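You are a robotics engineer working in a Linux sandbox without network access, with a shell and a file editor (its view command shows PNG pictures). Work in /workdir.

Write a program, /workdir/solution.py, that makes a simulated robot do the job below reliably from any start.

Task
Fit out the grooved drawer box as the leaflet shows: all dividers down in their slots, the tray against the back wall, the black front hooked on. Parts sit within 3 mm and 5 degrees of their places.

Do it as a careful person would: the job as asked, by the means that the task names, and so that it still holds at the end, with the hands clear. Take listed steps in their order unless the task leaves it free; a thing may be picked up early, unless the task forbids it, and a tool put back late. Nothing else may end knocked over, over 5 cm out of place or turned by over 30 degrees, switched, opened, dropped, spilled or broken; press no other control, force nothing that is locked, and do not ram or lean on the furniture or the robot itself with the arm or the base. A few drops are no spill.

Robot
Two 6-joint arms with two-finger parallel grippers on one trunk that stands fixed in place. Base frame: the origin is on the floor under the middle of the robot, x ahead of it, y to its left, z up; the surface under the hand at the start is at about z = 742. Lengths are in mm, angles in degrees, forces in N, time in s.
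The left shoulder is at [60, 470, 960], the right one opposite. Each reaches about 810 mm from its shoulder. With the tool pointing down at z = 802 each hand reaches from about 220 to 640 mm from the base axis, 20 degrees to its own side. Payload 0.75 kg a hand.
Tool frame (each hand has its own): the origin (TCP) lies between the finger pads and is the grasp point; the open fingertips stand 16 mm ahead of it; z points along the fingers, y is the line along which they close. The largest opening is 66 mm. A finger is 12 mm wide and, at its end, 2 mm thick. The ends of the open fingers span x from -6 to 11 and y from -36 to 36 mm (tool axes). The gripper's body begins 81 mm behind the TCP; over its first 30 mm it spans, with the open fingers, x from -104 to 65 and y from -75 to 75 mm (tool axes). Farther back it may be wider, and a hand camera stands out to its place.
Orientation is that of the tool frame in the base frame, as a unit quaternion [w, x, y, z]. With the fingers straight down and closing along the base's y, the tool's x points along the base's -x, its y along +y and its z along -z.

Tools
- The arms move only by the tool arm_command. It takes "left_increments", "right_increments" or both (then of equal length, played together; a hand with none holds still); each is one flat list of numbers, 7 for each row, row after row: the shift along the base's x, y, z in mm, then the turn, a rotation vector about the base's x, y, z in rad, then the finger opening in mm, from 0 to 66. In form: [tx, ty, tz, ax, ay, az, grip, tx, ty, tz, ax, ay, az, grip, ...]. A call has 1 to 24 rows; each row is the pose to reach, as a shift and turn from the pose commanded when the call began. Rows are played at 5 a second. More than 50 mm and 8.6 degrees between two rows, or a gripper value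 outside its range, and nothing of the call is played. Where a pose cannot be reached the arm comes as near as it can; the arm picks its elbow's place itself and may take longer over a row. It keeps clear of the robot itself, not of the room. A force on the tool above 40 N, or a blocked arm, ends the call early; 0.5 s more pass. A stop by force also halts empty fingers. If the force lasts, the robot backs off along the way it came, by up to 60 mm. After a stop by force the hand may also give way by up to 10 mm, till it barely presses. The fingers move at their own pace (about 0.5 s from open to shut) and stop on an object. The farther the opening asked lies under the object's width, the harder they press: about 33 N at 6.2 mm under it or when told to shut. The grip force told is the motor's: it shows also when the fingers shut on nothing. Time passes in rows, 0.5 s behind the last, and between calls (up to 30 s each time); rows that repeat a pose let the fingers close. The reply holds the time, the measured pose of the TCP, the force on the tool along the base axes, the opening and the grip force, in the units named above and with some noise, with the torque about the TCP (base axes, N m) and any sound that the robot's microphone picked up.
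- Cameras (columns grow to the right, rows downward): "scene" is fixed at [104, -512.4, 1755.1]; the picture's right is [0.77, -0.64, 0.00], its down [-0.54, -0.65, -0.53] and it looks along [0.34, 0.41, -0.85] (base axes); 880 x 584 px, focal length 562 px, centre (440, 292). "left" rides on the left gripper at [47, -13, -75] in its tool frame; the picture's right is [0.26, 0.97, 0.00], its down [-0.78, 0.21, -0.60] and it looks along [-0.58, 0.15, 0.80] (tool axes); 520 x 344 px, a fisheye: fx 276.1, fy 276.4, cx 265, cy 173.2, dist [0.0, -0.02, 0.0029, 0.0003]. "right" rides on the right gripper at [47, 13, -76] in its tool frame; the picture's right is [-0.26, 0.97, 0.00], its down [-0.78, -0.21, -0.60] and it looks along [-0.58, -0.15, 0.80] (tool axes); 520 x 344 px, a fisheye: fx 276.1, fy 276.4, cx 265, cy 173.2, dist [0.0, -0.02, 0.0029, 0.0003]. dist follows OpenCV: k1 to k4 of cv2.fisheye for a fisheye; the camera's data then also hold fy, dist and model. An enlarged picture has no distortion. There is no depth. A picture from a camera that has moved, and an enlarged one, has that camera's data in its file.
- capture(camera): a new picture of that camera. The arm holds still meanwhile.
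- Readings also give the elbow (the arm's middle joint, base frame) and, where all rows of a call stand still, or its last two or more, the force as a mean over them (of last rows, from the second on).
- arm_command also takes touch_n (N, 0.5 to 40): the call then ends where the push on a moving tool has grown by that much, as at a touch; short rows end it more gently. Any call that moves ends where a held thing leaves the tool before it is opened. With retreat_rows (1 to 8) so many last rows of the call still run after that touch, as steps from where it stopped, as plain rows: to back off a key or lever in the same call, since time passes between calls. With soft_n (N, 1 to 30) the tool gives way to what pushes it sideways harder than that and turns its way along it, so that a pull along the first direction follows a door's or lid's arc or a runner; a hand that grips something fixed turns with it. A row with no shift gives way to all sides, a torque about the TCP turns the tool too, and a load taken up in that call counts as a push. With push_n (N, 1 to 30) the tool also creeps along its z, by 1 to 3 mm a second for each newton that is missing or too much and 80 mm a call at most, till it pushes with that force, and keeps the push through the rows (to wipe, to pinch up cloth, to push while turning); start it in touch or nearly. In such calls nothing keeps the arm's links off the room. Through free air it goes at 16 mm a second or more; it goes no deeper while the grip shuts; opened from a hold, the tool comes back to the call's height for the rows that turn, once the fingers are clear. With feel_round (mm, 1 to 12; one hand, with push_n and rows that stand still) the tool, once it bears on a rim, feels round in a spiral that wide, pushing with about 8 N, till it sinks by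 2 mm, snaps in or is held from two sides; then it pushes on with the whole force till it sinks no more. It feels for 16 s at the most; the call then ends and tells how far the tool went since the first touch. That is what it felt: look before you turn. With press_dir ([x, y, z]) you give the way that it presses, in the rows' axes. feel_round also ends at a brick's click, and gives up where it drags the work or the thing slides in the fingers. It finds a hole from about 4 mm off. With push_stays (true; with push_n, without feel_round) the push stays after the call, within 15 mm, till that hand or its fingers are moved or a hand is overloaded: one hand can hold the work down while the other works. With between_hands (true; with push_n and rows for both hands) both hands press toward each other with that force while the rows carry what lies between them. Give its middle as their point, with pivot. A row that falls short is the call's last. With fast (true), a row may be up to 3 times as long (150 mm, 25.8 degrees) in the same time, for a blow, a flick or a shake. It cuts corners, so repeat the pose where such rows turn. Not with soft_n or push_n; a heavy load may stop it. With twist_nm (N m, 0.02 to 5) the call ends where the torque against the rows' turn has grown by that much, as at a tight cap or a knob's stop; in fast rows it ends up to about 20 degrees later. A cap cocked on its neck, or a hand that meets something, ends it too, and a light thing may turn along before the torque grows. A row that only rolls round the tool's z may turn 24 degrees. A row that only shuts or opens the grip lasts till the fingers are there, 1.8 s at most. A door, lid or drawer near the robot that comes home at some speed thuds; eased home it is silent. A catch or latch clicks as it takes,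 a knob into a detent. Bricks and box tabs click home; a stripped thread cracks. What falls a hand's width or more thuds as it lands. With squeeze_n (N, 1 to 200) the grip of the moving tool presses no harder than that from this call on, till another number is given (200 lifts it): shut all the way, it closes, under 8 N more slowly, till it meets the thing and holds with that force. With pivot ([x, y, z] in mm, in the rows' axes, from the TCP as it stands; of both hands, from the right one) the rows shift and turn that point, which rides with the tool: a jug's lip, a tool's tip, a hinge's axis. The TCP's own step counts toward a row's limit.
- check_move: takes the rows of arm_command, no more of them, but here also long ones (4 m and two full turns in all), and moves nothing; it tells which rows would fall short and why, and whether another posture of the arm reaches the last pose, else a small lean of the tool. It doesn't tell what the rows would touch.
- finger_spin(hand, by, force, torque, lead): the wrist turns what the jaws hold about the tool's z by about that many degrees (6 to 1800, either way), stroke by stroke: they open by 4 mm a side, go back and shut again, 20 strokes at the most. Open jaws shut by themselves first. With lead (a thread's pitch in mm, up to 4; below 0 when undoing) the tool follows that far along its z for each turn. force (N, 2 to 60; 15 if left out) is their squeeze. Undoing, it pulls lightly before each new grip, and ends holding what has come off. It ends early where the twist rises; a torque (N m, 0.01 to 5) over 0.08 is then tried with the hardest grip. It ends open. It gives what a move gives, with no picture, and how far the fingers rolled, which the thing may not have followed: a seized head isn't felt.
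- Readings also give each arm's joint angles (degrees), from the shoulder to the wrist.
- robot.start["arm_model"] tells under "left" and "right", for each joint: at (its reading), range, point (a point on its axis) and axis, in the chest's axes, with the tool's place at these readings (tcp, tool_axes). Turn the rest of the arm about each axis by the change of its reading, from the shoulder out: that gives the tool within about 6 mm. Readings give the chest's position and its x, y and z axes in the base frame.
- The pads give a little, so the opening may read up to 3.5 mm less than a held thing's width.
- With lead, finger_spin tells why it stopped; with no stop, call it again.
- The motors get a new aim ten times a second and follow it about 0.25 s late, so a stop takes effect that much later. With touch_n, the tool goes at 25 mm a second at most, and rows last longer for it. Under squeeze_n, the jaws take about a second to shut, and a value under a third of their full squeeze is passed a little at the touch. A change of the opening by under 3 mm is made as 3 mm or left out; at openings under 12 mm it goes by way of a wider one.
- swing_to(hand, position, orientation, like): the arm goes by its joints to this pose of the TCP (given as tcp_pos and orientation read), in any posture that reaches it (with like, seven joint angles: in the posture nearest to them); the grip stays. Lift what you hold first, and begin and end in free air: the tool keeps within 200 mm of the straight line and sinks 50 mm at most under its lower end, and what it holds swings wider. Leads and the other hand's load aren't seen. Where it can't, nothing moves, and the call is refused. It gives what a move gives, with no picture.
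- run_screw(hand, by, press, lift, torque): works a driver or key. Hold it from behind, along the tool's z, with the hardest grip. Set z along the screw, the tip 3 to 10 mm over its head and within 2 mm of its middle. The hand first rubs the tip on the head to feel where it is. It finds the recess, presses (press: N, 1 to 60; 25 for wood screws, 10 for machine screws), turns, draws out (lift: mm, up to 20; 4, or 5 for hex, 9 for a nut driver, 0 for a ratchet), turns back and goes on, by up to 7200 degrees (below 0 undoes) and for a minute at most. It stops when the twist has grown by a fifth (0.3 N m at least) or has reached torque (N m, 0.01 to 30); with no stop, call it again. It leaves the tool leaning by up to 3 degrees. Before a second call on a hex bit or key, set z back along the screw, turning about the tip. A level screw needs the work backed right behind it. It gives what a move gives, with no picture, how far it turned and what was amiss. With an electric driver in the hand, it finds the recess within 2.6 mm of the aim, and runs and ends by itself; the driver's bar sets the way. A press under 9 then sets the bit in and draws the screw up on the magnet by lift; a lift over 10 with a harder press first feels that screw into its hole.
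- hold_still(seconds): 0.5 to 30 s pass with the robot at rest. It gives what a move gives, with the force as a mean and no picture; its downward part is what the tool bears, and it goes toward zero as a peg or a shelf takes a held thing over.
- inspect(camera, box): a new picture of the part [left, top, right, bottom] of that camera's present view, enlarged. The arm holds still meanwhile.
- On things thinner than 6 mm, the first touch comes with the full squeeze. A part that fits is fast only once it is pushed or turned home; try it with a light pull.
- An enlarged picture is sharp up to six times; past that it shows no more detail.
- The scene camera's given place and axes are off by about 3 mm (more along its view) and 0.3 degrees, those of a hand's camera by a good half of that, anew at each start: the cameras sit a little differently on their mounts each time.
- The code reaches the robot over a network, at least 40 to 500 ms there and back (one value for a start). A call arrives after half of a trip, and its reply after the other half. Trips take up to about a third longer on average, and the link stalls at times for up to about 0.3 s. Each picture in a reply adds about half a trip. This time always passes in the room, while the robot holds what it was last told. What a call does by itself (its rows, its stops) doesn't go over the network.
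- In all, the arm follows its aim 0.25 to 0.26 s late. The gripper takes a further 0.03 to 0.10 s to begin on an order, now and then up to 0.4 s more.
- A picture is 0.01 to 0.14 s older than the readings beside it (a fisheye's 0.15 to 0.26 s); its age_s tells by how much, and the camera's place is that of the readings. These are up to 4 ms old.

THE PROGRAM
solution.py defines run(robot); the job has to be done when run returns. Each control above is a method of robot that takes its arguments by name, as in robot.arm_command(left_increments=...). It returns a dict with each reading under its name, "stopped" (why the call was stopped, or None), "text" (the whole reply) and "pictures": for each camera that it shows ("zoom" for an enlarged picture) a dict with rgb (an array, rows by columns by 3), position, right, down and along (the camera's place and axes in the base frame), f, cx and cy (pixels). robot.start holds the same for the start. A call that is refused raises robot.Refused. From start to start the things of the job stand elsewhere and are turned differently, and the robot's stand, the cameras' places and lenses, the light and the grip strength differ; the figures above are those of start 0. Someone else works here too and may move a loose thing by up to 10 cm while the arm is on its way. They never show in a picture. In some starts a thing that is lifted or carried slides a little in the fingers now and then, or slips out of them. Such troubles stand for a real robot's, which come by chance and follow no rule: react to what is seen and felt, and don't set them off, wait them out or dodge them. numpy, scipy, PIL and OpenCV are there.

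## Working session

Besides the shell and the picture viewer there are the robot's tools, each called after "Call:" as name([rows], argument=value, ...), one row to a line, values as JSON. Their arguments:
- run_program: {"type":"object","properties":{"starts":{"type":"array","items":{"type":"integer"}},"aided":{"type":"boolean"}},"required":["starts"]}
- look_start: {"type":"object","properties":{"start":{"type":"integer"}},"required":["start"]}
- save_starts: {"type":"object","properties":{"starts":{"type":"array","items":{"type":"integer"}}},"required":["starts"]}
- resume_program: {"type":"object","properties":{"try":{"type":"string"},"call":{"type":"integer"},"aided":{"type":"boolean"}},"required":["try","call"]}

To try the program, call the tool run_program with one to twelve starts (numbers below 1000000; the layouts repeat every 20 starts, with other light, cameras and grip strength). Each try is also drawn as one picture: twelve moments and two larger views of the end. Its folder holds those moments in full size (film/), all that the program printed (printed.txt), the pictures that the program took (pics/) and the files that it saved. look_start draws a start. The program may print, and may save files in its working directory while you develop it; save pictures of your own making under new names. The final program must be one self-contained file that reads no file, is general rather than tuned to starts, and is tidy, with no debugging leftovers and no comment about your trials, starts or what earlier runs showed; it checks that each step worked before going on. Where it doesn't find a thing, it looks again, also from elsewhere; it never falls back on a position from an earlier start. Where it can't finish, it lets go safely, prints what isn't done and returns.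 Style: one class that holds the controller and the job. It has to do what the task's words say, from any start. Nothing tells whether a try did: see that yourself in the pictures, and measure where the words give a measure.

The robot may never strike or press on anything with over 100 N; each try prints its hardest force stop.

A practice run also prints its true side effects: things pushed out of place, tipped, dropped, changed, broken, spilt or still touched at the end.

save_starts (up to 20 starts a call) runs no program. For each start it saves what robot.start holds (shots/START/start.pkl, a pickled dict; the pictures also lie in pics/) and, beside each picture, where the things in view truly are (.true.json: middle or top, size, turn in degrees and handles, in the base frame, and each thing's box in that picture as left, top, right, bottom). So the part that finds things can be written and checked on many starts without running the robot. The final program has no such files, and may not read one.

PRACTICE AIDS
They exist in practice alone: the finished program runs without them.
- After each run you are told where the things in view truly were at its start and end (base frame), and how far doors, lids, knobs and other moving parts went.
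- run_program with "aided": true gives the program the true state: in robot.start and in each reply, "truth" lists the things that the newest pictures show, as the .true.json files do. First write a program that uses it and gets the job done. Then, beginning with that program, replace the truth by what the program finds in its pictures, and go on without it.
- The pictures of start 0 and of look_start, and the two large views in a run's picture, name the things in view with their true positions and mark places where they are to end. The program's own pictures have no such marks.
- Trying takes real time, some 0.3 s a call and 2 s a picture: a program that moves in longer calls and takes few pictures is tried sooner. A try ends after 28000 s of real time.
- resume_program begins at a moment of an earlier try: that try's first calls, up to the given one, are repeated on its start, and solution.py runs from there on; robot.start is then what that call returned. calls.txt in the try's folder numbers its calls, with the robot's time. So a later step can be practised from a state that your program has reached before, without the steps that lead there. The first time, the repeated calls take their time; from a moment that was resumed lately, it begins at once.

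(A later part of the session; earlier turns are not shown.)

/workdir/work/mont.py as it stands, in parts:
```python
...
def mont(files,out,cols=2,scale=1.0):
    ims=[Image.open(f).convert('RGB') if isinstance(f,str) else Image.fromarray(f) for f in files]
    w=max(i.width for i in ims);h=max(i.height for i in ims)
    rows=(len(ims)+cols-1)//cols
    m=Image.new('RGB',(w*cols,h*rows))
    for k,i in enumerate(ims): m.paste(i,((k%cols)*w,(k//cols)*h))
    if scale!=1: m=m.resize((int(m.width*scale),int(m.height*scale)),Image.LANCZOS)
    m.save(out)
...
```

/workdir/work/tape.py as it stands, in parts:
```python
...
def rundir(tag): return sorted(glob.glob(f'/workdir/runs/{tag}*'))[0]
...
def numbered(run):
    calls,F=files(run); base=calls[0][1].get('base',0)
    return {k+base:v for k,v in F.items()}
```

View /workdir/runs/030_start203/film.png

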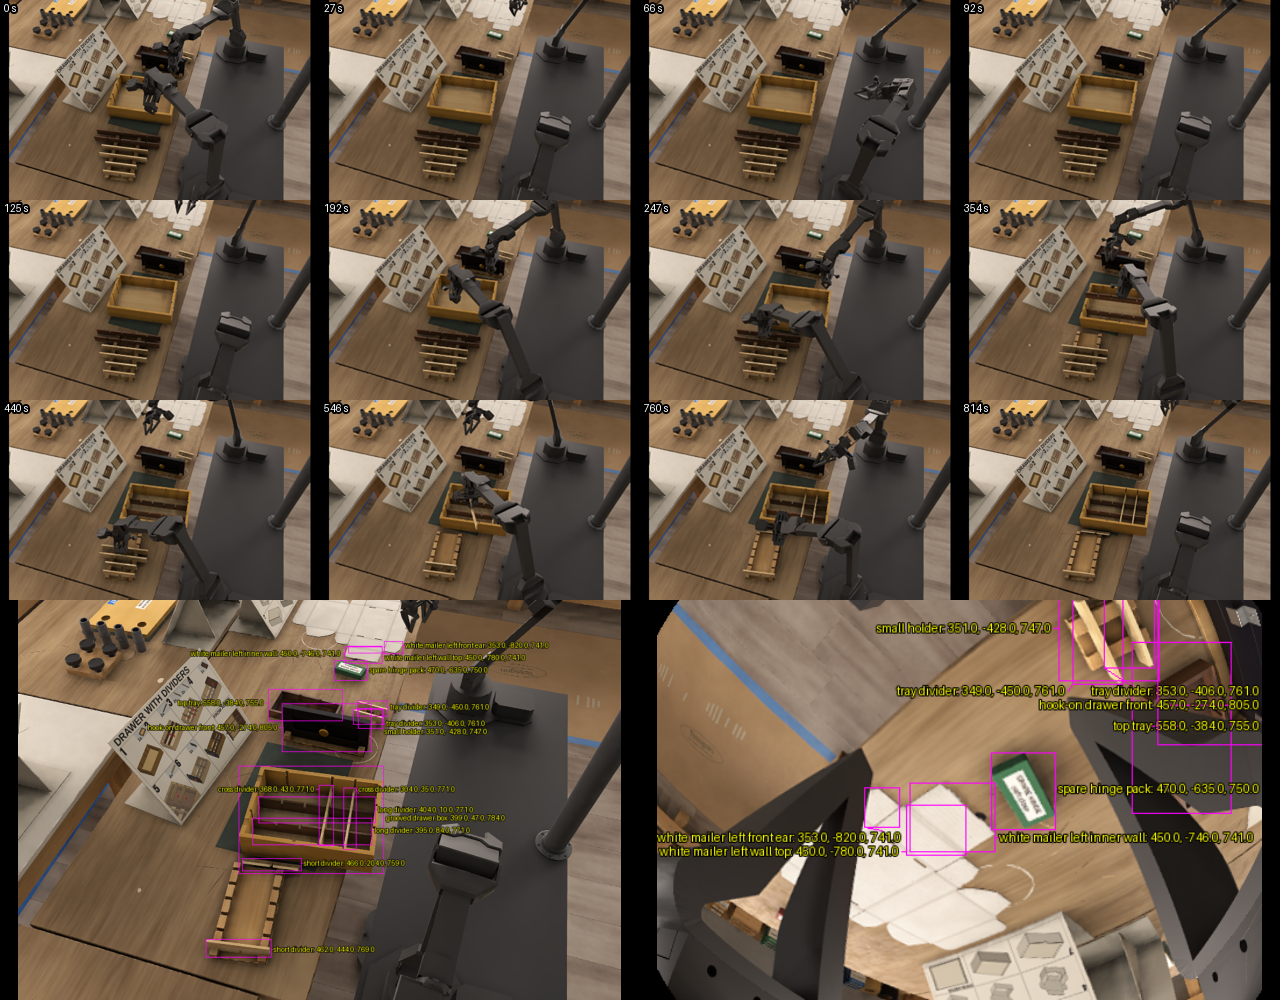

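View /workdir/runs/030_start211/film.png

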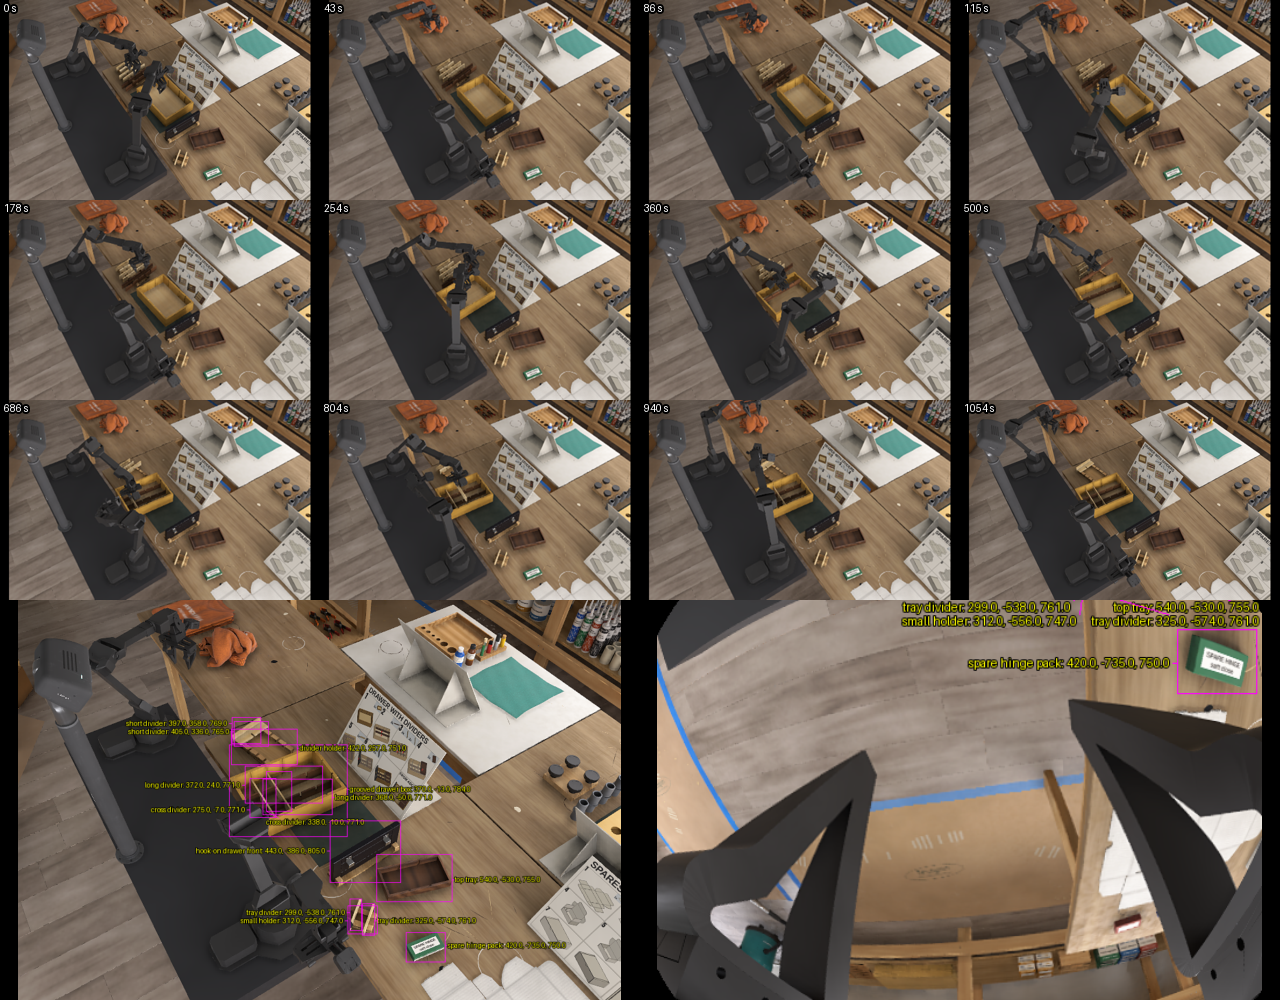

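```bash
cd /workdir/runs; tail -25 030_start203/calls.txt | cut -c1-200; ls 030_start203/pics | tail -12; tail -25 030_start211/calls.txt | cut -c1-200; ls 030_start211/pics | tail -12
```

```text
413 754.7 s hold_still
414 759.5 s arm_command
415 759.6 s inspect
416 759.9 s inspect
417 761.2 s hold_still
418 765.0 s arm_command
419 765.1 s inspect
420 765.4 s inspect
421 766.6 s hold_still
422 770.7 s arm_command
423 770.9 s inspect
424 771.1 s inspect
425 772.4 s hold_still
426 773.9 s arm_command
427 776.1 s arm_command
428 776.3 s inspect
429 777.5 s hold_still
430 779.8 s arm_command
431 786.4 s arm_command
432 791.8 s arm_command
433 796.1 s arm_command
434 801.6 s arm_command
435 807.0 s arm_command
436 812.5 s arm_command
437 814.1 s arm_command
464_zoom.json
464_zoom.png
467_zoom.json
467_zoom.png
468_zoom.json
468_zoom.png
471_zoom.json
471_zoom.png
472_zoom.json
472_zoom.png
476_zoom.json
476_zoom.png
452 987.6 s inspect
453 988.0 s inspect
454 988.5 s inspect
455 989.9 s hold_still
456 991.2 s hold_still
457 992.6 s hold_still
458 993.9 s hold_still
459 1000.1 s arm_command
460 1006.0 s arm_command
461 1007.2 s arm_command
462 1007.4 s inspect
463 1007.9 s inspect
464 1008.3 s inspect
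465 1009.8 s hold_still
466 1011.1 s hold_still
467 1012.4 s hold_still
468 1013.7 s hold_still
469 1022.0 s arm_command
470 1027.5 s arm_command
471 1029.3 s arm_command
472 1035.0 s arm_command
473 1040.5 s arm_command
474 1046.1 s arm_command
475 1051.6 s arm_command
476 1053.4 s arm_command
504_zoom.json
504_zoom.png
505_zoom.json
505_zoom.png
506_zoom.json
506_zoom.png
515_zoom.json
515_zoom.png
516_zoom.json
516_zoom.png
517_zoom.json
517_zoom.png
```

```bash
cd /workdir/work; cat mont.py; cat tape.py; cat ../runs/030_start203/calls.txt | awk '{print $1,$2,$4}' | sed -n '375,430p' | tr '\n' ';'; ls ../runs/030_start203/pics | grep png | tail -30 | tr '\n' ' '; ls ../runs/030_start203 ../runs/030_start203/film
```

```text
import sys
from PIL import Image
def mont(files,out,cols=2,scale=1.0):
    ims=[Image.open(f).convert('RGB') if isinstance(f,str) else Image.fromarray(f) for f in files]
    w=max(i.width for i in ims);h=max(i.height for i in ims)
    rows=(len(ims)+cols-1)//cols
    m=Image.new('RGB',(w*cols,h*rows))
    for k,i in enumerate(ims): m.paste(i,((k%cols)*w,(k//cols)*h))
    if scale!=1: m=m.resize((int(m.width*scale),int(m.height*scale)),Image.LANCZOS)
    m.save(out)
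if __name__=='__main__':
    mont(sys.argv[3:],'/workdir/work/v.png',int(sys.argv[1]),float(sys.argv[2]))
import pickle,glob
def rundir(tag): return sorted(glob.glob(f'/workdir/runs/{tag}*'))[0]
def pickles(path):
    out=[]; f=open(path,'rb')
    while True:
        try: out.append(pickle.load(f))
        except Exception: return out
def files(run):
    calls=pickles(run+'/calls.pkl'); ns=[i for i,c in enumerate(calls) if c[0]=='inspect' and isinstance(c[2],dict)]
    fs=sorted(glob.glob(run+'/pics/*_zoom.png'),key=lambda f:int(f.split('/')[-1].split('_')[0]))
    return calls,dict(zip(ns,fs[len(fs)-len(ns):] if len(fs)>len(ns) else fs))

def numbered(run):
    calls,F=files(run); base=calls[0][1].get('base',0)
    return {k+base:v for k,v in F.items()}
375 671.5 arm_command;376 672.7 arm_command;377 679.6 arm_command;378 685.0 arm_command;379 687.1 arm_command;380 687.2 inspect;381 687.4 inspect;382 687.7 inspect;383 689.0 hold_still;384 690.2 hold_still;385 691.3 hold_still;386 692.5 hold_still;387 699.9 arm_command;388 705.3 arm_command;389 706.7 arm_command;390 712.5 arm_command;391 718.0 arm_command;392 720.4 arm_command;393 720.5 inspect;394 720.8 inspect;395 721.0 inspect;396 722.3 hold_still;397 723.5 hold_still;398 724.6 hold_still;399 725.8 hold_still;400 732.4 arm_command;401 735.9 arm_command;402 736.0 inspect;403 736.2 inspect;404 736.5 inspect;405 737.7 hold_still;406 739.0 hold_still;407 740.2 hold_still;408 741.3 hold_still;409 748.2 arm_command;410 753.0 arm_command;411 753.2 inspect;412 753.4 inspect;413 754.7 hold_still;414 759.5 arm_command;415 759.6 inspect;416 759.9 inspect;417 761.2 hold_still;418 765.0 arm_command;419 765.1 inspect;420 765.4 inspect;421 766.6 hold_still;422 770.7 arm_command;423 770.9 inspect;424 771.1 inspect;425 772.4 hold_still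;426 773.9 arm_command;427 776.1 arm_command;428 776.3 inspect;429 777.5 hold_still;430 779.8 arm_command;380_zoom.png 381_zoom.png 382_zoom.png 386_zoom.png 387_zoom.png 388_zoom.png 392_zoom.png 393_zoom.png 394_zoom.png 399_zoom.png 400_zoom.png 404_zoom.png 426_zoom.png 427_zoom.png 428_zoom.png 440_zoom.png 441_zoom.png 442_zoom.png 449_zoom.png 450_zoom.png 451_zoom.png 458_zoom.png 459_zoom.png 463_zoom.png 464_zoom.png 467_zoom.png 468_zoom.png 471_zoom.png 472_zoom.png 476_zoom.png ../runs/030_start203:
calls.txt
film
film.png
pics
printed.txt
solution.py

../runs/030_start203/film:
00_0s.png
01_27s.png
02_66s.png
03_92s.png
04_125s.png
05_192s.png
06_247s.png
07_354s.png
08_440s.png
09_546s.png
10_760s.png
11_814s.png
```

```bash
cd /workdir/work; P=../runs/030_start203/pics; Q=../runs/030_start211/pics; python3 mont.py 3 0.6 $P/426_zoom.png $P/427_zoom.png $P/449_zoom.png $P/450_zoom.png $P/463_zoom.png $P/476_zoom.png $Q/515_zoom.png $Q/516_zoom.png $Q/517_zoom.png; sed -n '360,380p' ../runs/030_start203/calls.txt | tr '\n' ';'; head -c 600 ../runs/030_start203/calls.txt
```

```text
360 634.3 s inspect;361 635.5 s hold_still;362 638.0 s arm_command;363 639.4 s arm_command;364 640.9 s arm_command;365 642.3 s arm_command;366 645.1 s arm_command;367 651.2 s arm_command;368 652.2 s arm_command;369 653.4 s hold_still;370 654.8 s arm_command;371 655.6 s swing_to;372 658.5 s arm_command;373 660.0 s arm_command;374 666.1 s arm_command;375 671.5 s arm_command;376 672.7 s arm_command;377 679.6 s arm_command;378 685.0 s arm_command;379 687.1 s arm_command;380 687.2 s inspect;1 0.9 s swing_to
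2 6.4 s arm_command
3 11.8 s arm_command
4 15.7 s arm_command
5 16.6 s swing_to
6 22.0 s arm_command
7 27.4 s arm_command
8 30.9 s arm_command
9 31.0 s inspect
10 34.4 s inspect
11 40.9 s arm_command
12 46.4 s arm_command
13 51.8 s arm_command
14 53.4 s arm_command
15 53.6 s inspect
16 54.8 s hold_still
17 60.8 s arm_command
18 66.2 s arm_command
19 68.2 s arm_command
20 68.4 s inspect
21 69.6 s hold_still
22 75.5 s arm_command
23 81.0 s arm_command
24 86.4 s arm_command
25 91.8 s arm_command
26 92.9 s arm_command
27 98.8 s arm_command
28 104.2 s arm_command
29 108.0 s arm_com
```

View /workdir/work/v.png

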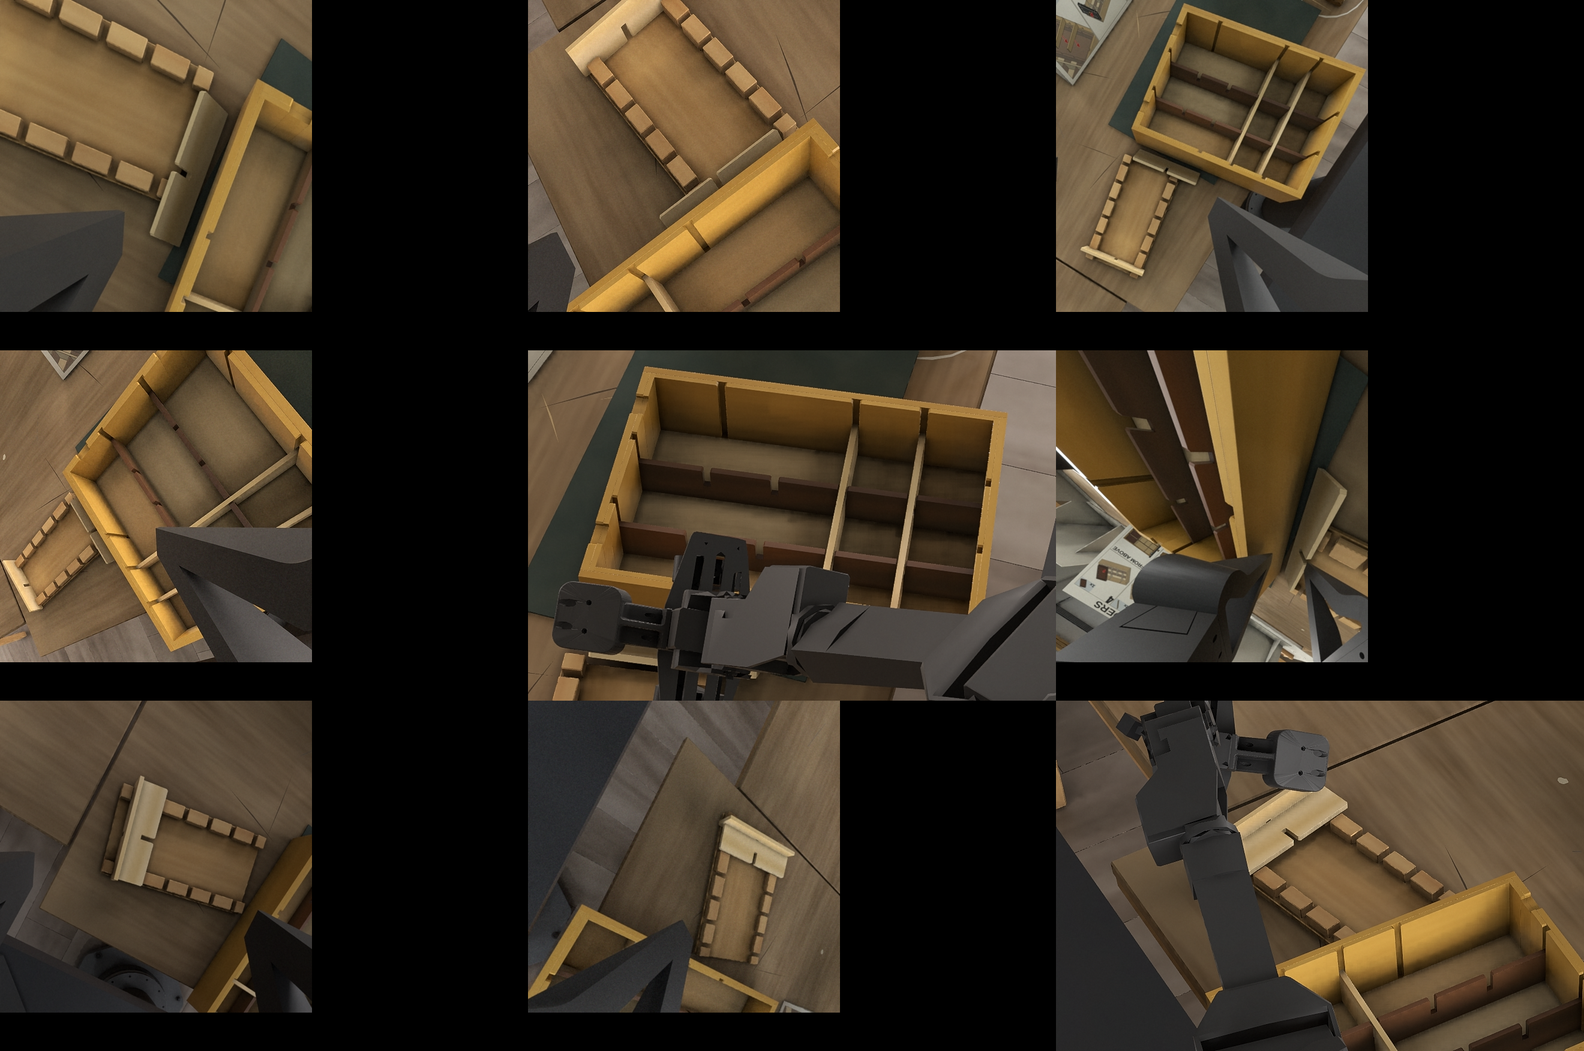

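```bash
cd /workdir/runs; for d in $(grep -l "slipped" 02[0-8]_*/printed.txt 01[5-9]_*/printed.txt 2>/dev/null | xargs -n1 dirname); do if [ -f $d/log.txt ] && ! grep -q DROP $d/log.txt; then echo "== $d $(grep slipped $d/printed.txt | sed 's/ slipped.*//' | tr '\n' ',')"; grep -E "seek ->|any_grip" $d/log.txt | cut -c1-140; fi; done; cat ../work/drops.py; cat ../work/sol_drop.py; cat ../work/sol_dev.py
```

```text
== 021_start95 The long divider 1,
== 021_start96 The short divider 2,
== 023_start107 The cross divider 1,The cross divider 1,
   seek -> divider rack False [464. 299. 769.] tilt 0 truth cross divider [466.0, 299.0, 769.0] 0 3.0s
   seek -> divider rack False [463. 299. 769.] tilt 0 truth cross divider [466.0, 299.0, 769.0] 0 3.1s
== 023_start108 The cross divider 2,
   seek -> divider rack False [490. 378. 769.] tilt 0 truth cross divider [485.0, 380.0, 769.0] 0 2.8s
== 025_start136 The long divider 1,The long divider 1,
   seek -> divider rack False [501. 260. 769.] tilt 0 truth long divider [497.0, 260.0, 769.0] 0 3.5s
   seek -> divider rack False [501. 261. 769.] tilt 0 truth long divider [497.0, 261.0, 769.0] 0 4.0s
== 026_start142 The front,
   seek -> box True [ 673. -453.  755.] tilt 0 truth top tray [678.0, -456.0, 755.0] 0 3.5s
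   seek -> front holder False [ 459. -335.  806.] tilt 0 truth hook-on drawer front [464.0, -337.0, 805.0] 0 5.1s
== 027_start146 The front,
   seek -> front holder False [ 502. -308.  805.] tilt 0 truth hook-on drawer front [498.0, -303.0, 805.0] 0 3.5s
== 027_start148 The cross divider 1,The short divider 1,
   seek -> box True [461. 270. 783.] tilt 1 truth cross divider [457.0, 269.0, 783.0] 0 3.7s
   seek -> divider rack False [497. 421. 769.] tilt 0 truth short divider [494.0, 420.0, 769.0] 0 3.1s
== 027_start150 The long divider 2,The tray,
   seek -> divider rack False [415. 299. 769.] tilt 0 truth long divider [417.0, 296.0, 769.0] 0 3.8s
   seek -> None False [ 559. -408.  755.] tilt 0 truth top tray [557.0, -409.0, 755.0] 0 5.3s
== 027_start152 The short divider 2,
   seek -> box True [572. 536. 768.] tilt 0 truth short divider [583.0, 532.0, 769.0] 2 2.2s
== 028_start162 The short divider 2,
   seek -> box True [545. 402. 765.] tilt 90 truth short divider [551.0, 398.0, 765.0] 90 4.8s
   any_grip left cost 3.7 tip [42. -9. 21.] z [ 0. -1. -0.] w 42.0 1.0s
== 028_start181 The long divider 2,
   seek -> divider rack False [493. 332. 769.] tilt 0 truth long divider [491.0, 333.0, 769.0] 0 3.9s
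== 018_start42 the cross divider 2,
"""dev only: lets a part fall at a chosen moment"""
import os,re,dev,numpy as np
def arm(m,f,plan):
    """plan: {part: (phase, share)}; phase 1 lift, 2 carry, 3 coming down to the rim"""
    old=f.follow; count={}
    def follow(paths,learn=True,pause=True):
        hand=list(paths)[0]; name=f.held(hand)
        if name in plan:
            count[name]=count.get(name,0)+1; phase,share=plan[name]
            if count[name]==phase:
                del plan[name]; path=list(paths[hand]); k=max(1,int(len(path)*share)); a=f.arms[hand]
                old({hand:path[:k]},False,False); a.grip=m.PARTS[name].shape.holds.thickness+8
                dev.log(f'[{f.robot.n} t0] DROP',name,f.where(name)[:3,3].round(0))
                old({hand:(path[k:]+[path[-1]])[:1]},False,False); a.onward=None; f.jaws(hand,0)
        return old(paths,learn,pause)
    f.follow=follow
def number(): return int(re.search(r'start(\d+)',os.getcwd())[1])
import sys; sys.path.insert(0,'/workdir/work')
import dev, drops, numpy as np, pickle
L1,L2,C1,C2,S1,S2,T,D1,D2,F='long divider 1','long divider 2','cross divider 1','cross divider 2','short divider 1','short divider 2','tray','tray divider 1','tray divider 2','front'
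CASES={86:{L2:(2,.9),C1:(2,.15),T:(2,.8)},
       93:{S2:(2,1.),D1:(2,.95)},
       90:{S1:(2,.6),C2:(3,.3),F:(2,.9)},
       84:{L1:(2,.5),S1:(2,.3),D2:(2,.5)}}
def run(robot):
    m,f=dev.start(robot)
    drops.arm(m,f,CASES.get(drops.number(),{}))
    try: f.work()
    finally: dev.state(m,f)
import sys; sys.path.insert(0,'/workdir/work')
import dev, numpy as np
def run(robot):
    m,f=dev.start(robot)
    try: f.work()
    finally: dev.state(m,f)
```

```bash
cd /workdir/work; cat src/3_pictures.py
```

```text
# ---------------------------------------------------------------- pictures

def camera_pose(picture):
    axes = np.array([picture["right"], picture["down"], picture["along"]]).T
    return pose(Rotation.from_matrix(axes).as_matrix(), picture["position"])


def lens_pixels(lens, local):
    """Pixels in a camera's own, unenlarged picture of points in its frame."""
    side = np.hypot(local[:, 0], local[:, 1]) + 1e-9
    angle = np.arctan2(side, local[:, 2])
    if lens.get("dist") is None:
        radius = np.tan(np.minimum(angle, 1.4))
    else:
        radius = angle * np.polyval([*lens["dist"][::-1], 1], np.minimum(angle, 1.3) ** 2)
    return local[:, :2] * (lens["f"] * radius / side)[:, None] + [lens["cx"], lens["cy"]]


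def in_frame(lens, local):
    u = lens_pixels(lens, local)
    return ((u > 2) & (u < np.array(lens["rgb"].shape[1::-1]) - 2)).all(-1)


def make_view(camera, picture, M):
    rgb = picture["rgb"]
    image = cv2.GaussianBlur(np.log(rgb.astype(np.float32) + 25), (0, 0), 0.9)
    angle, strength = gradients(image, 0.8)
    grain = np.median(strength)
    low = max(0.01, 2.2 * grain) * 1e4
    ridge = cv2.Canny((strength * np.cos(angle) * 1e4).astype(np.int16),
                      (strength * np.sin(angle) * 1e4).astype(np.int16),
                      low, 1.8 * low, L2gradient=True) > 0
    distance = [cv2.distanceTransform(
        np.uint8(~ridge | (np.abs(np.sin(angle - k * np.pi / 12)) > 0.26)), cv2.DIST_L2, 3)
        for k in range(12)]
    return Record(camera=camera, pose=M, rgb=rgb, image=image, distance=np.stack(distance),
                  faint=max(0.012, 2 * grain), f=picture["f"], size=np.array(rgb.shape[1::-1]),
                  centre=np.array([picture["cx"], picture["cy"]]) - 0.5)


def gradients(image, blur):
    gx, gy = (cv2.Sobel(image, cv2.CV_32F, *order) / 8 for order in ((1, 0), (0, 1)))
    xx, yy, xy = (cv2.GaussianBlur(a.sum(-1), (0, 0), blur) for a in (gx * gx, gy * gy, gx * gy))
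    return np.arctan2(2 * xy, xx - yy) / 2, np.sqrt(np.hypot(xx - yy, 2 * xy))


def pixels(view, points):
    local = (points - view.pose[:3, 3]) @ view.pose[:3, :3]
    return local[..., :2] / np.maximum(local[..., 2:], 1) * view.f + view.centre


def in_picture(view, u, border=0):
    return ((u >= border) & (u <= view.size - 1 - border)).all(-1)


def edge_slopes(eye, edges, about):
    """How far a twist about a point moves each edge sample across its line of sight."""
    normal = unit(np.cross(edges[:, 3:6], edges[:, :3] - eye))
    return np.c_[normal, np.cross(edges[:, :3] - about, normal)]


def edge_pixels(view, edges):
    """Pixel, half stretch, normal and pixels per mm of each edge sample."""
    points, stretch = edges[:, :3], edges[:, 3:6]
    u = pixels(view, points)
    along = pixels(view, points + stretch) - u
    normal = unit(along[:, ::-1] * [-1, 1])
    across = pixels(view, points + edge_slopes(view.pose[:3, 3], edges, 0)[:, :3]) - u
    scale = (across * normal).sum(1)
    return u, along, normal * np.sign(scale)[:, None], np.abs(scale) + 1e-6


def edge_offsets(view, edges, slack):
    """For each sample the offset in mm of the best edge near it, its worth, and the tolerance."""
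    u, along, normal, scale = edge_pixels(view, edges)
    tolerance = np.maximum(1.0, edges[:, 7] * scale)
    reach = int(2.5 * slack * np.median(tolerance)) + 3
    steps = np.arange(-reach, reach + 1)
    grid = (u[:, None, None] + steps[:, None, None] * normal[:, None, None]
            + np.linspace(-0.85, 0.85, 7)[:, None] * along[:, None, None]).astype(np.float32)
    profile = cv2.remap(view.image, grid.reshape(len(u), -1, 2), None, cv2.INTER_LINEAR,
                        borderMode=cv2.BORDER_REPLICATE).reshape(len(u), -1, 7, 3).mean(2)
    slope = np.linalg.norm(profile[:, 2:] - profile[:, :-2], axis=-1) / 2
    a, b, c = slope[:, :-2], slope[:, 1:-1], slope[:, 2:]
    peak = (b > a) & (b >= c)
    offset = steps[2:-2] + peak * 0.5 * (a - c) / np.minimum(a - 2 * b + c, -1e-9)
    worth = (peak * b ** 2 / (b ** 2 + view.faint ** 2)
             / (1 + (offset / (slack * tolerance[:, None])) ** 2) ** 2)
    best = np.arange(len(u)), worth.argmax(1)
    return offset[best] / scale, worth[best], tolerance / scale


def rough_fit(sights, about, prior, rng):
    """Random search, coarse to fine, for the twist that lays the samples on the pictures' edges.

    Each sight is a view with the edge samples that it should show.
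    """
    root = 1.2 * np.linalg.cholesky(prior + 1e-12 * np.eye(6))
    probes, slopes = [], []
    for view, edges in sights:
        some = edges[rng.permutation(len(edges))[:220 // len(sights)]]
        _, _, normal, scale = edge_pixels(view, some)
        finest = max(1.2, np.median(some[:, 7] * scale))
        slopes.append(edge_slopes(view.pose[:3, 3], some, about) @ root * scale[:, None] / finest)
        probes.append(Record(view=view, arms=np.float32(some[:, :3] - about), finest=finest,
                             way=np.rint(np.arctan2(*normal.T[::-1]) / (np.pi / 12)).astype(int) % 12,
                             share=some[:, 6] * len(edges) / len(some)))
    slopes, share = np.concatenate(slopes), np.concatenate([probe.share for probe in probes])
    power, axes = np.linalg.eigh(slopes.T @ slopes / len(slopes))
    swing = np.sqrt(np.maximum(power, 1e-9))
    if swing[-1] < 0.7:
        return np.zeros(6)

    def distances(z):
        twist = z @ root.T
        turns, out = Rotation.from_rotvec(twist[:, 3:]).as_matrix(), []
        for probe in probes:
            view, to_camera = probe.view, inverse(probe.view.pose)
            local = (probe.arms @ np.float32(to_camera[:3, :3] @ turns).swapaxes(1, 2)
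                     + np.float32(carry(to_camera, about + twist[:, :3]))[:, None])
            u = np.rint(local[..., :2] / np.maximum(local[..., 2:], 1) * view.f + view.centre)
            x, y = np.clip(u, 0, view.size - 1).astype(int).transpose(2, 0, 1)
            out.append(np.where(in_picture(view, u), view.distance[probe.way, y, x], 99) / probe.finest)
        return np.concatenate(out, 1)

    def ranking(tolerance):
        return np.argsort(0.004 * (z * z).sum(1) - 1 / (1 + (d / tolerance) ** 2) @ share / share.sum())

    coarsest = max(1.5, 0.25 * np.cbrt(np.maximum(swing[-3:], 0.8).prod()))
    large = coarsest > 2
    z = rng.normal(size=(3000 if large else 600, 6))
    z[0] = 0
    d = distances(z)
    for k, tolerance in enumerate(np.geomspace(coarsest, 1, 14 if large else 7)):
        keep = ranking(tolerance)[:max(8, int(60 * 0.82 ** k))]
        z, d = z[keep], d[keep]
        steps = rng.normal(size=(250, 6)) * rng.uniform(0.2, 1, (250, 1))
        fresh = z[rng.integers(len(z), size=250)] + steps * np.minimum(0.5, tolerance / swing) @ axes.T
        z, d = np.concatenate([z, fresh]), np.concatenate([d, distances(fresh)])
    return root @ z[ranking(1)[0]]


def fine_fit(sights, about, prior, twist):
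    """Refines a twist; gives it with the information that each view holds and a score."""
    pull = np.linalg.inv(prior + 1e-12 * np.eye(6))
    for slack in 2.0, 1.4, 1.0, 1.0, 1.0:
        information, push, worths = [], -pull @ twist, []
        for view, edges in sights:
            moved = carry_edges(motion(twist, about), edges)
            offset, worth, tolerance = edge_offsets(view, moved, slack)
            slopes = edge_slopes(view.pose[:3, 3], moved, about + twist[:3])
            weighted = slopes.T * worth * edges[:, 6] / (0.7 * tolerance) ** 2
            information.append(weighted @ slopes)
            push += weighted @ offset
            worths.append(np.c_[worth, edges[:, 6]])
        step = np.linalg.solve(sum(information) + pull, push)
        turned = Rotation.from_rotvec(step[3:]) * Rotation.from_rotvec(twist[3:])
        twist = np.r_[twist[:3] + step[:3], turned.as_rotvec()]
    worth, weight = np.concatenate(worths).T
    return Record(twist=twist, views=[view for view, _ in sights], information=information,
                  surprise=twist @ pull @ twist, count=len(worth), score=np.average(worth, weights=weight))


def likeliest(views, form, poses, rng):
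    """Breeds from many poses of a shape the one whose edges lie best on those of the pictures."""
    edges, middle = form.edges[::1 + len(form.edges) // 100], shift(z=form.height / 2)
    length = form.solids[:, 0].max()
    for k, tolerance in enumerate(np.geomspace(5, 1, 10)):
        if k:
            steps = (rng.normal(size=(400, 6)) * rng.random((400, 1)) * tolerance
                     * [3, 1, 1, 3 / form.height, 1 / length, 1 / length])
            poses = np.concatenate([poses, poses[rng.integers(len(poses), size=400)] @ middle
                                    @ np.array([motion(step) for step in steps]) @ inverse(middle)])
        scores = np.zeros(len(poses))
        for view in views:
            u = pixels(view, carry(poses, edges[:, :3]))
            along = pixels(view, carry(poses, edges[:, :3] + edges[:, 3:6])) - u
            way = np.rint(np.arctan2(along[..., 0], -along[..., 1]) / (np.pi / 12)).astype(int) % 12
            x, y = np.moveaxis(np.clip(np.rint(u), 0, view.size - 1).astype(int), -1, 0)
            scale = view.f / np.linalg.norm(poses[0, :3, 3] - view.pose[:3, 3])
            miss = view.distance[way, y, x] / (tolerance * scale)
            scores += in_picture(view, u) / (1 + miss ** 2) @ edges[:, 6]
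        poses = poses[np.argsort(-scores)[:int(100 * 0.75 ** k)]]
    return poses[0]


def plan_view(view, height, low, high, pitch):
    """The picture as seen from straight above, on the level plane at that height."""
    x, y = np.meshgrid(np.arange(low[0], high[0], pitch), np.arange(low[1], high[1], pitch))
    points = np.stack([x, y, np.full_like(x, height)], -1)
    u = pixels(view, points).astype(np.float32)
    blur = 0.4 * pitch * view.f / np.linalg.norm(points.mean((0, 1)) - view.pose[:3, 3])
    rgb = cv2.GaussianBlur(view.rgb.astype(np.float32), (0, 0), blur)
    return points, cv2.remap(rgb, u, None, cv2.INTER_LINEAR, borderMode=cv2.BORDER_REPLICATE)


def tones(rgb):
    r, g, b = np.moveaxis(np.log(rgb + 8), -1, 0)
    return np.stack([g, r - g, g - b], -1)


def largest(mask):
    """The largest connected patch of a mask, without its fringe."""
    count, labels, stats, _ = cv2.connectedComponentsWithStats(cv2.erode(np.uint8(mask), np.ones((2, 2))))
    return labels == (1 + stats[1:, cv2.CC_STAT_AREA].argmax() if count > 1 else -1)


def sightings(view, pieces, base, low, high, shown):
    """The likeliest level places of a set of (shape, pose), by the edges and colour of its top.

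    shown tells for a grid of points which of them the picture shows.
    """
    pitch = 2.5
    outline = np.concatenate([carry(M, corners(form.solids)) for form, M in pieces])
    top, radius = outline[:, 2].max(), int(np.hypot(*outline[:, :2].T).max() / pitch) + 3
    points, rgb = plan_view(view, base + top, np.subtract(low, radius * pitch),
                            np.add(high, radius * pitch), pitch)
    angle, strength = gradients(np.log(rgb + 25), 1.0)
    strength = strength / (strength + 0.04)
    colours = sorted({form.colour for form, _ in pieces})
    tone = tones(rgb) - view.table
    layers = [strength * np.cos(2 * angle), strength * np.sin(2 * angle)]
    for mean, deviation in (COLOURS[colour] for colour in colours):
        layers.append(np.exp(-0.5 * (((tone - mean) / deviation) ** 2).sum(-1)))
    layers = np.float32(np.dstack(layers) * shown(points)[..., None])
    scores, yaws = [], np.arange(0, 360, 3) * DEG
    for yaw in yaws:
        pattern = np.zeros((len(colours) + 2, 2 * radius + 1, 2 * radius + 1), np.float32)
        count = 0
        for form, M in pieces:
            edges = carry_edges(turn(2, yaw) @ M, form.edges)
            edges = edges[edges[:, 2] > top - 2]
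            x, y = np.rint(edges[:, :2].T / pitch + radius).astype(int)
            twice = 2 * np.arctan2(edges[:, 3], -edges[:, 4])
            np.add.at(pattern, (0, y, x), np.cos(twice))
            np.add.at(pattern, (1, y, x), np.sin(twice))
            count += len(edges)
            for solid in form.solids:
                face = carry(turn(2, yaw) @ M, corners([solid]))
                if face[:, 2].max() > top - 0.5:
                    hull = cv2.convexHull(np.int32(np.rint(face[:, :2] / pitch + radius)))
                    cv2.fillConvexPoly(pattern[2 + colours.index(form.colour)], hull, 1)
        pattern[:2] *= 1.5 / count
        pattern[2:] /= pattern[2:].sum()
        scores.append(cv2.matchTemplate(layers, np.dstack(pattern), cv2.TM_CCORR))
    best, way = np.max(scores, 0), np.argmax(scores, 0)
    found = []
    for _ in range(3):
        row, column = np.unravel_index(best.argmax(), best.shape)
        place = shift(*points[row + radius, column + radius, :2], base)
        found.append((best[row, column], place @ turn(2, yaws[way[row, column]])))
        cv2.circle(best, (int(column), int(row)), 8, -1, -1)
    return found
```

```bash
cd /workdir/work; for s in 180 183 188 194 196 199; do echo == $s; grep -E "DROP|FAIL|seek ->|any_grip|STOPPED" ../runs/029_start$s/log.txt | cut -c1-150; done; cat fits.py; cat ed.py
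```

```text
== 180
[150 t0] DROP long divider 1 -11
   seek -> box True [506. 253. 763.] tilt 90 truth long divider [504.0, 252.0, 765.0] 90 12.2s
FAIL no hand can get at the long divider 1 where it lies
[194 t0] DROP long divider 2 9
   seek -> box True [516. 262. 770.] tilt 90 truth long divider [515.0, 260.0, 771.0] 90 3.2s
   any_grip left cost 4.5 tip [12. -2. 21.] z [ 0. -1. -0.] w 42.0 0.6s
[373 t0] DROP front 20
   seek -> box True [ 516. -381.  782.] tilt 87 truth hook-on drawer front [515.0, -382.0, 782.0] 87 3.7s
FAIL no hand can get at the front where it lies
== 183
[92 t0] DROP long divider 1 13
   seek -> box True [489. 220. 783.] tilt 0 truth long divider [487.0, 224.0, 783.0] 0 5.8s
[193 t0] DROP long divider 2 11
   seek -> box True [503. 291. 765.] tilt 90 truth long divider [501.0, 294.0, 765.0] 90 5.7s
FAIL no hand can get at the long divider 2 where it lies
   seek -> front holder False [ 458. -278.  806.] tilt 0 truth hook-on drawer front [457.0, -274.0, 805.0] 0 3.1s
[297 t0] DROP front -26
   seek -> box True [ 467. -252.  824.] tilt 0 truth hook-on drawer front [466.0, -247.0, 825.0] 0 3.4s
   any_grip right cost 3.8 tip [ 0.  0. 93.] z [ 0.  0. -1.] w 18 0.2s
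== 188
[94 t0] DROP long divider 1 -11
   seek -> box True [465. 274. 765.] tilt 88 truth long divider [462.0, 274.0, 765.0] 90 6.0s
FAIL no hand can get at the long divider 1 where it lies
STOPPED 126 arm_command stopped in row 10 (left hand): the held thing left the tool; the commanded pose is now the measured one
   seek -> box True [453. 279. 771.] tilt 90 truth long divider [450.0, 280.0, 771.0] 90 5.2s
   any_grip left cost 4.6 tip [-12.   2.  21.] z [ 0.  1. -0.] w 42.0 1.0s
[156 t0] DROP long divider 2 -8
FAIL the box has no place where the front can be put in
== 194
STOPPED 75 arm_command stopped in row 2 (left hand): the force on the tool passed its limit at 40 N (the readings are from after the stop); the comman
[101 t0] DROP long divider 1 13
   seek -> box True [426. 230. 764.] tilt 89 truth long divider [423.0, 232.0, 765.0] 90 5.8s
FAIL no hand can get at the long divider 1 where it lies
[132 t0] DROP long divider 2 14
   seek -> box True [423. 272. 783.] tilt 0 truth long divider [421.0, 274.0, 783.0] 0 5.5s
[264 t0] DROP front 27
FAIL the front fell and was not found again
== 196
[92 t0] DROP long divider 1 -8
FAIL the long divider 1 fell and was not found again
[161 t0] DROP long divider 2 4
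   seek -> box True [524. 318. 765.] tilt 90 truth long divider [518.0, 318.0, 765.0] 90 5.9s
FAIL no hand can get at the long divider 2 where it lies
FAIL the box has no place where the front can be put in
== 199
[93 t0] DROP long divider 1 -10
   seek -> box True [481. 272. 784.] tilt 1 truth long divider [480.0, 272.0, 783.0] 0 5.2s
[191 t0] DROP long divider 2 14
   seek -> box True [467. 313. 765.] tilt 91 truth long divider [465.0, 313.0, 765.0] 90 3.5s
FAIL no hand can get at the long divider 2 where it lies
[265 t0] DROP front -27
   seek -> box True [ 497. -316.  778.] tilt 87 truth hook-on drawer front [496.0, -316.0, 780.0] 87 3.2s
FAIL no hand can get at the front where it lies
"""python3 fits.py RUN n1 n2 ... [-c cols] [-s scale] [-raw]"""
import sys,pickle,glob,numpy as np,cv2
from PIL import Image
from mont import mont
a=sys.argv[1:]; cols=3; sc=1.0; raw='-raw' in a
if raw: a.remove('-raw')
if '-c' in a: i=a.index('-c'); cols=int(a[i+1]); del a[i:i+2]
if '-s' in a: i=a.index('-s'); sc=float(a[i+1]); del a[i:i+2]
run=glob.glob(f'/workdir/runs/{a[0]}*')[0]; recs=[]
f=open(run+'/fits/all.pkl','rb')
while True:
    try: recs.append(pickle.load(f))
    except EOFError: break
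import tape; F=tape.numbered(run)
ims=[]
for n in map(int,a[1:]):
    im=np.array(Image.open(F[n]).convert('RGB')); im=np.clip((im/255.)**.75*255,0,255).astype(np.uint8)
    im=cv2.resize(im,None,fx=sc,fy=sc,interpolation=cv2.INTER_CUBIC if sc>1 else cv2.INTER_AREA); best={}
    for r in recs:
        if r[0]==n and r[5]>best.get(r[1],[0]*6)[5]: best[r[1]]=r
    for r in ([] if raw else best.values()):
        for p,q,w in zip(*r[2:5]): cv2.line(im,tuple(np.rint(((p+.5)*sc-.5)*16).astype(int)),tuple(np.rint(((q+.5)*sc-.5)*16).astype(int)),(0,255,255) if w>.4 else (255,0,255),1,cv2.LINE_AA,4)
    cv2.putText(im,f'#{n} '+' '.join(f'{k[:5]} {r[5]:.2f}' for k,r in best.items()),(4,14),0,.45,(255,255,255),1); ims.append(im)
mont(ims,'/workdir/work/v.png',min(cols,len(ims)))
def sub(path,old,new,count=1):
    path='/workdir/work/src/'+path
    s=open(path).read(); assert old in s,(path,old); open(path,'w').write(s.replace(old,new,count))
def fn(path,name,new):
    """replaces the method or function of that name"""
    import re
    path='/workdir/work/src/'+path; s=open(path).read()
    m=re.search(r'^( *)def '+name+r'\(.*?(?=^\1(?:def |# ---|@|class )|^(?:def |class |# ---)|\Z)',s,re.M|re.S); assert m,name
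    old=m.group(0); tail=old[len(old.rstrip('\n')):]
    open(path,'w').write(s.replace(old,new.strip('\n')+tail if new else ''))
```

```bash
cd /workdir/work; python3 - <<'E'
import tape,mont
ims=[]
for s in 180,194,199,196:
    F=tape.numbered(tape.rundir(f'029_start{s}')); k=sorted(F)
    if s==196: k=[x for x in k if x<140][-3:]
    else: k=k[-3:]
    print(s,k); ims+=[F[x] for x in k]
mont.mont(ims,'v.png',3,0.6)
E
sed -n '258,372p' ../runs/029_start194/log.txt | grep -v "box:\|rack:\|holder:" | cut -c1-110 | head -70
```

```text
180 [383, 384, 385]
194 [306, 307, 308]
199 [276, 277, 278]
196 [127, 128, 129]
[264 t0] DROP front 27
[268 t636] seek front
[268 t636] travel left [ 391. -146. 1084.]
[272 t651] travel right [ 332. -444. 1219.]
    #277s small holder wide: 0.48 n81 d[-0.3  1.  -0.1][-0.  -0.  -0.1]
    #275l small holder wide: 0.36 n86 d[ 0.3  0.8 -0.4][-0.  -0.   0.1]
    #275l small holder arm: 0.37 n86 d[ 0.1  1.8 -1.4][ 0.1 -0.1  0.1]
    #276r small holder wide: 0.30 n65 d[-45.5 -35.9   0. ][ 0.   0.  26.8]
    #276r small holder arm: 0.66 n17 d[-14.7  17.6   0.7][ 1.4  1.3 -0.7]
    #275l #276r #277s front: 0.15 n452 d[-1.1 -0.5  1.5][ 2.7 -0.1 -0.1]
    #276r #277s front: 0.22 n109 d[-1.7 -1.9 -0.6][ 1.4  0.4 -0.9]
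    #275l #276r #277s front: 0.26 n375 d[1.5 1.2 1. ][ 9.9 -0.9 -0.6]
    #275l #276r #277s front: 0.20 n505 d[13.9 -2.5  0.2][-2.6 -0.5  1.7]
    #275l #276r #277s front: 0.22 n427 d[-0.4  0.6 -1.5][ 7.4 -0.   0.7]
    #275l #276r #277s front: 0.27 n379 d[-0.6  1.4 -3.9][-1.1 -0.3 -1.2]
    #275l #276r #277s front: 0.25 n363 d[-6.8 -2.4  0.7][-7.   3.4  1.5]
    #275l #276r #277s front: 0.15 n472 d[-3.2 -2.3  2.3][ 0.4 -2.  -2. ]
    #275l #276r #277s front: 0.26 n394 d[-6.2  0.9 -2.8][ 4.8 -1.8 -1.8]
    #275l #276r #277s front: 0.20 n441 d[-12.4   3.6  -2.2][9.  1.2 1. ]
    #275l #276r #277s front: 0.23 n383 d[-14.8   1.1  -0.3][-10.9  -1.4  -0.5]
    #275l #276r #277s front: 0.21 n432 d[-11.9   0.9   1. ][ 8.3 -1.6 -0.4]
[280 t667] travel left [ 417.  -91. 1107.]
[281 t673] travel right [ 537. -396. 1124.]
    #286s small holder wide: 0.51 n88 d[-0.3 -0.  -0.1][-0.  0.  0.]
    #284l small holder wide: 0.28 n64 d[-154.8  100.3   -0. ][-0.  -0.  13.2]
    #284l small holder arm: 0.37 n88 d[0.5 2.  0.6][ 0.2 -0.  -0. ]
    #285r small holder wide: 0.52 n11 d[-26.4  35.    0. ][0.  0.  1.9]
    #285r small holder arm: 0.35 n12 d[-22.1  39.9   2.6][3.5 2.  1. ]
    #284l #285r #286s front: 0.16 n449 d[ 2.8 -0.1  0.4][ 1.8 -0.  -0.4]
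    #284l #285r #286s front: 0.26 n115 d[-0.5 -0.5 -1.1][ 0.8 -1.1  0. ]
    #284l #285r #286s front: 0.21 n480 d[ 0.9 -0.7 -1. ][0.3 0.2 0.5]
    #284l #285r #286s front: 0.29 n341 d[-19.3   0.4   1.2][-0.4 -0.3 -0.4]
    #284l #285r #286s front: 0.17 n495 d[ 9.3  0.7 -0.4][-1.3 -0.2  1. ]
    #284l #285r #286s front: 0.28 n396 d[10.3 -1.9  0.5][6.4 0.3 2.9]
    #284l #285r #286s front: 0.20 n425 d[ 0.4  1.1 -0.4][3.2 0.5 1.4]
    #284l #285r #286s front: 0.24 n342 d[-2.1  1.1  1.7][-2.2 -0.5  1.6]
    #284l #285r #286s front: 0.21 n505 d[ 7.3 -1.1  0.7][-0.7 -0.5 -0.2]
    #284l #285r #286s front: 0.26 n361 d[-11.2   0.6  -3.3][-2.   2.9 -2.6]
    #284l #285r #286s front: 0.21 n480 d[0.2 0.  0.7][ 0.  -0.2 -0. ]
    #284l #285r #286s front: 0.27 n388 d[12.2  0.9 -1.3][0.3 0.7 0.8]
[289 t688] travel left [ 128. -141. 1100.]
[292 t706] travel right [ 310. -395. 1189.]
    #295l small holder wide: 0.43 n86 d[-1.   3.2 -0.1][-0.  -0.   0.4]
    #295l small holder arm: 0.42 n88 d[-0.2  2.7  0.8][ 0.5 -0.2  0.1]
    #296r small holder wide: 0.59 n17 d[-14.9   2.9   0. ][ 0.  -0.  10.8]
    #296r small holder arm: 0.54 n33 d[0.3 0.1 0.4][0.2 0.  1.3]
    #295l #296r #297s front: 0.13 n418 d[-2.6 -0.1  0.1][ 0.7 -0.  -0.2]
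    #295l #296r #297s front: 0.16 n205 d[-2.  -0.2 -1.8][-0.5  3.4 -0.1]
    #295l #296r #297s front: 0.21 n523 d[-2.   0.7 -0.4][2.8 1.1 0.6]
    #295l #296r #297s front: 0.23 n424 d[-6.  -0.2  2. ][-6.9  0.6  0.7]
    #295l #296r #297s front: 0.19 n477 d[-1.2 -1.6  0.8][-3.3 -1.2 -0.5]
    #295l #296r #297s front: 0.24 n388 d[-5.  -1.3 -1.6][-1.5  2.1 -0. ]
    #295l #296r #297s front: 0.22 n388 d[8.4 1.  2. ][-10.1  -0.6   1.2]
    #295l #296r #297s front: 0.20 n528 d[ 1.   0.2 -2.9][16.1 -0.3 -2.5]
    #295l #296r #297s front: 0.25 n385 d[-4.2  2.3  2.9][-9.6 -1.7  2.5]
    #295l #296r #297s front: 0.21 n535 d[16.2 -1.3 -1.5][-0.2  1.7 -2.5]
    #295l #296r #297s front: 0.24 n358 d[-4.6 -0.  -5.9][ 5.1 -5.3 -3.3]
    #295l #296r #297s front: 0.19 n492 d[-7.9  1.6  5.2][1.7 1.4 1.2]
[300 t722] travel left [ 349.  -22. 1175.]
[303 t741] travel right [ 399. -221. 1139.]
    #306l small holder wide: 0.31 n88 d[ 0.1 -5.8  0.1][ 0. -0.  0.]
    #306l small holder arm: 0.30 n86 d[-0.6 -3.3 -2.5][-0.2 -0.   0.1]
    #307r small holder arm: 0.23 n21 d[-52.7 -16.5   0.9][-1.5  4.4  1.8]
    #306l #307r #308s front: 0.14 n422 d[7.7 0.3 0.5][-1.5  0.1 -0.1]
    #306l #307r #308s front: 0.18 n216 d[ 2.3  0.6 -0.4][-1.3  8.5 -0.2]
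    #306l #307r #308s front: 0.29 n374 d[-0.7 -0.7  2.2][-0.4  1.3  0. ]
    #306l #307r #308s front: 0.24 n418 d[-21.6   0.3  -1.8][-0.4 -4.2 -0.9]
    #306l #307r #308s front: 0.29 n424 d[-8.4 -0.9 -0.1][0.1 0.4 0.1]
    #306l #307r #308s front: 0.37 n332 d[-9.5 -1.2  0.2][-1.2  0.1 -3.6]
    #306l #307r #308s front: 0.25 n332 d[10.3  2.6 -0.4][-4.   1.8  5.2]
```

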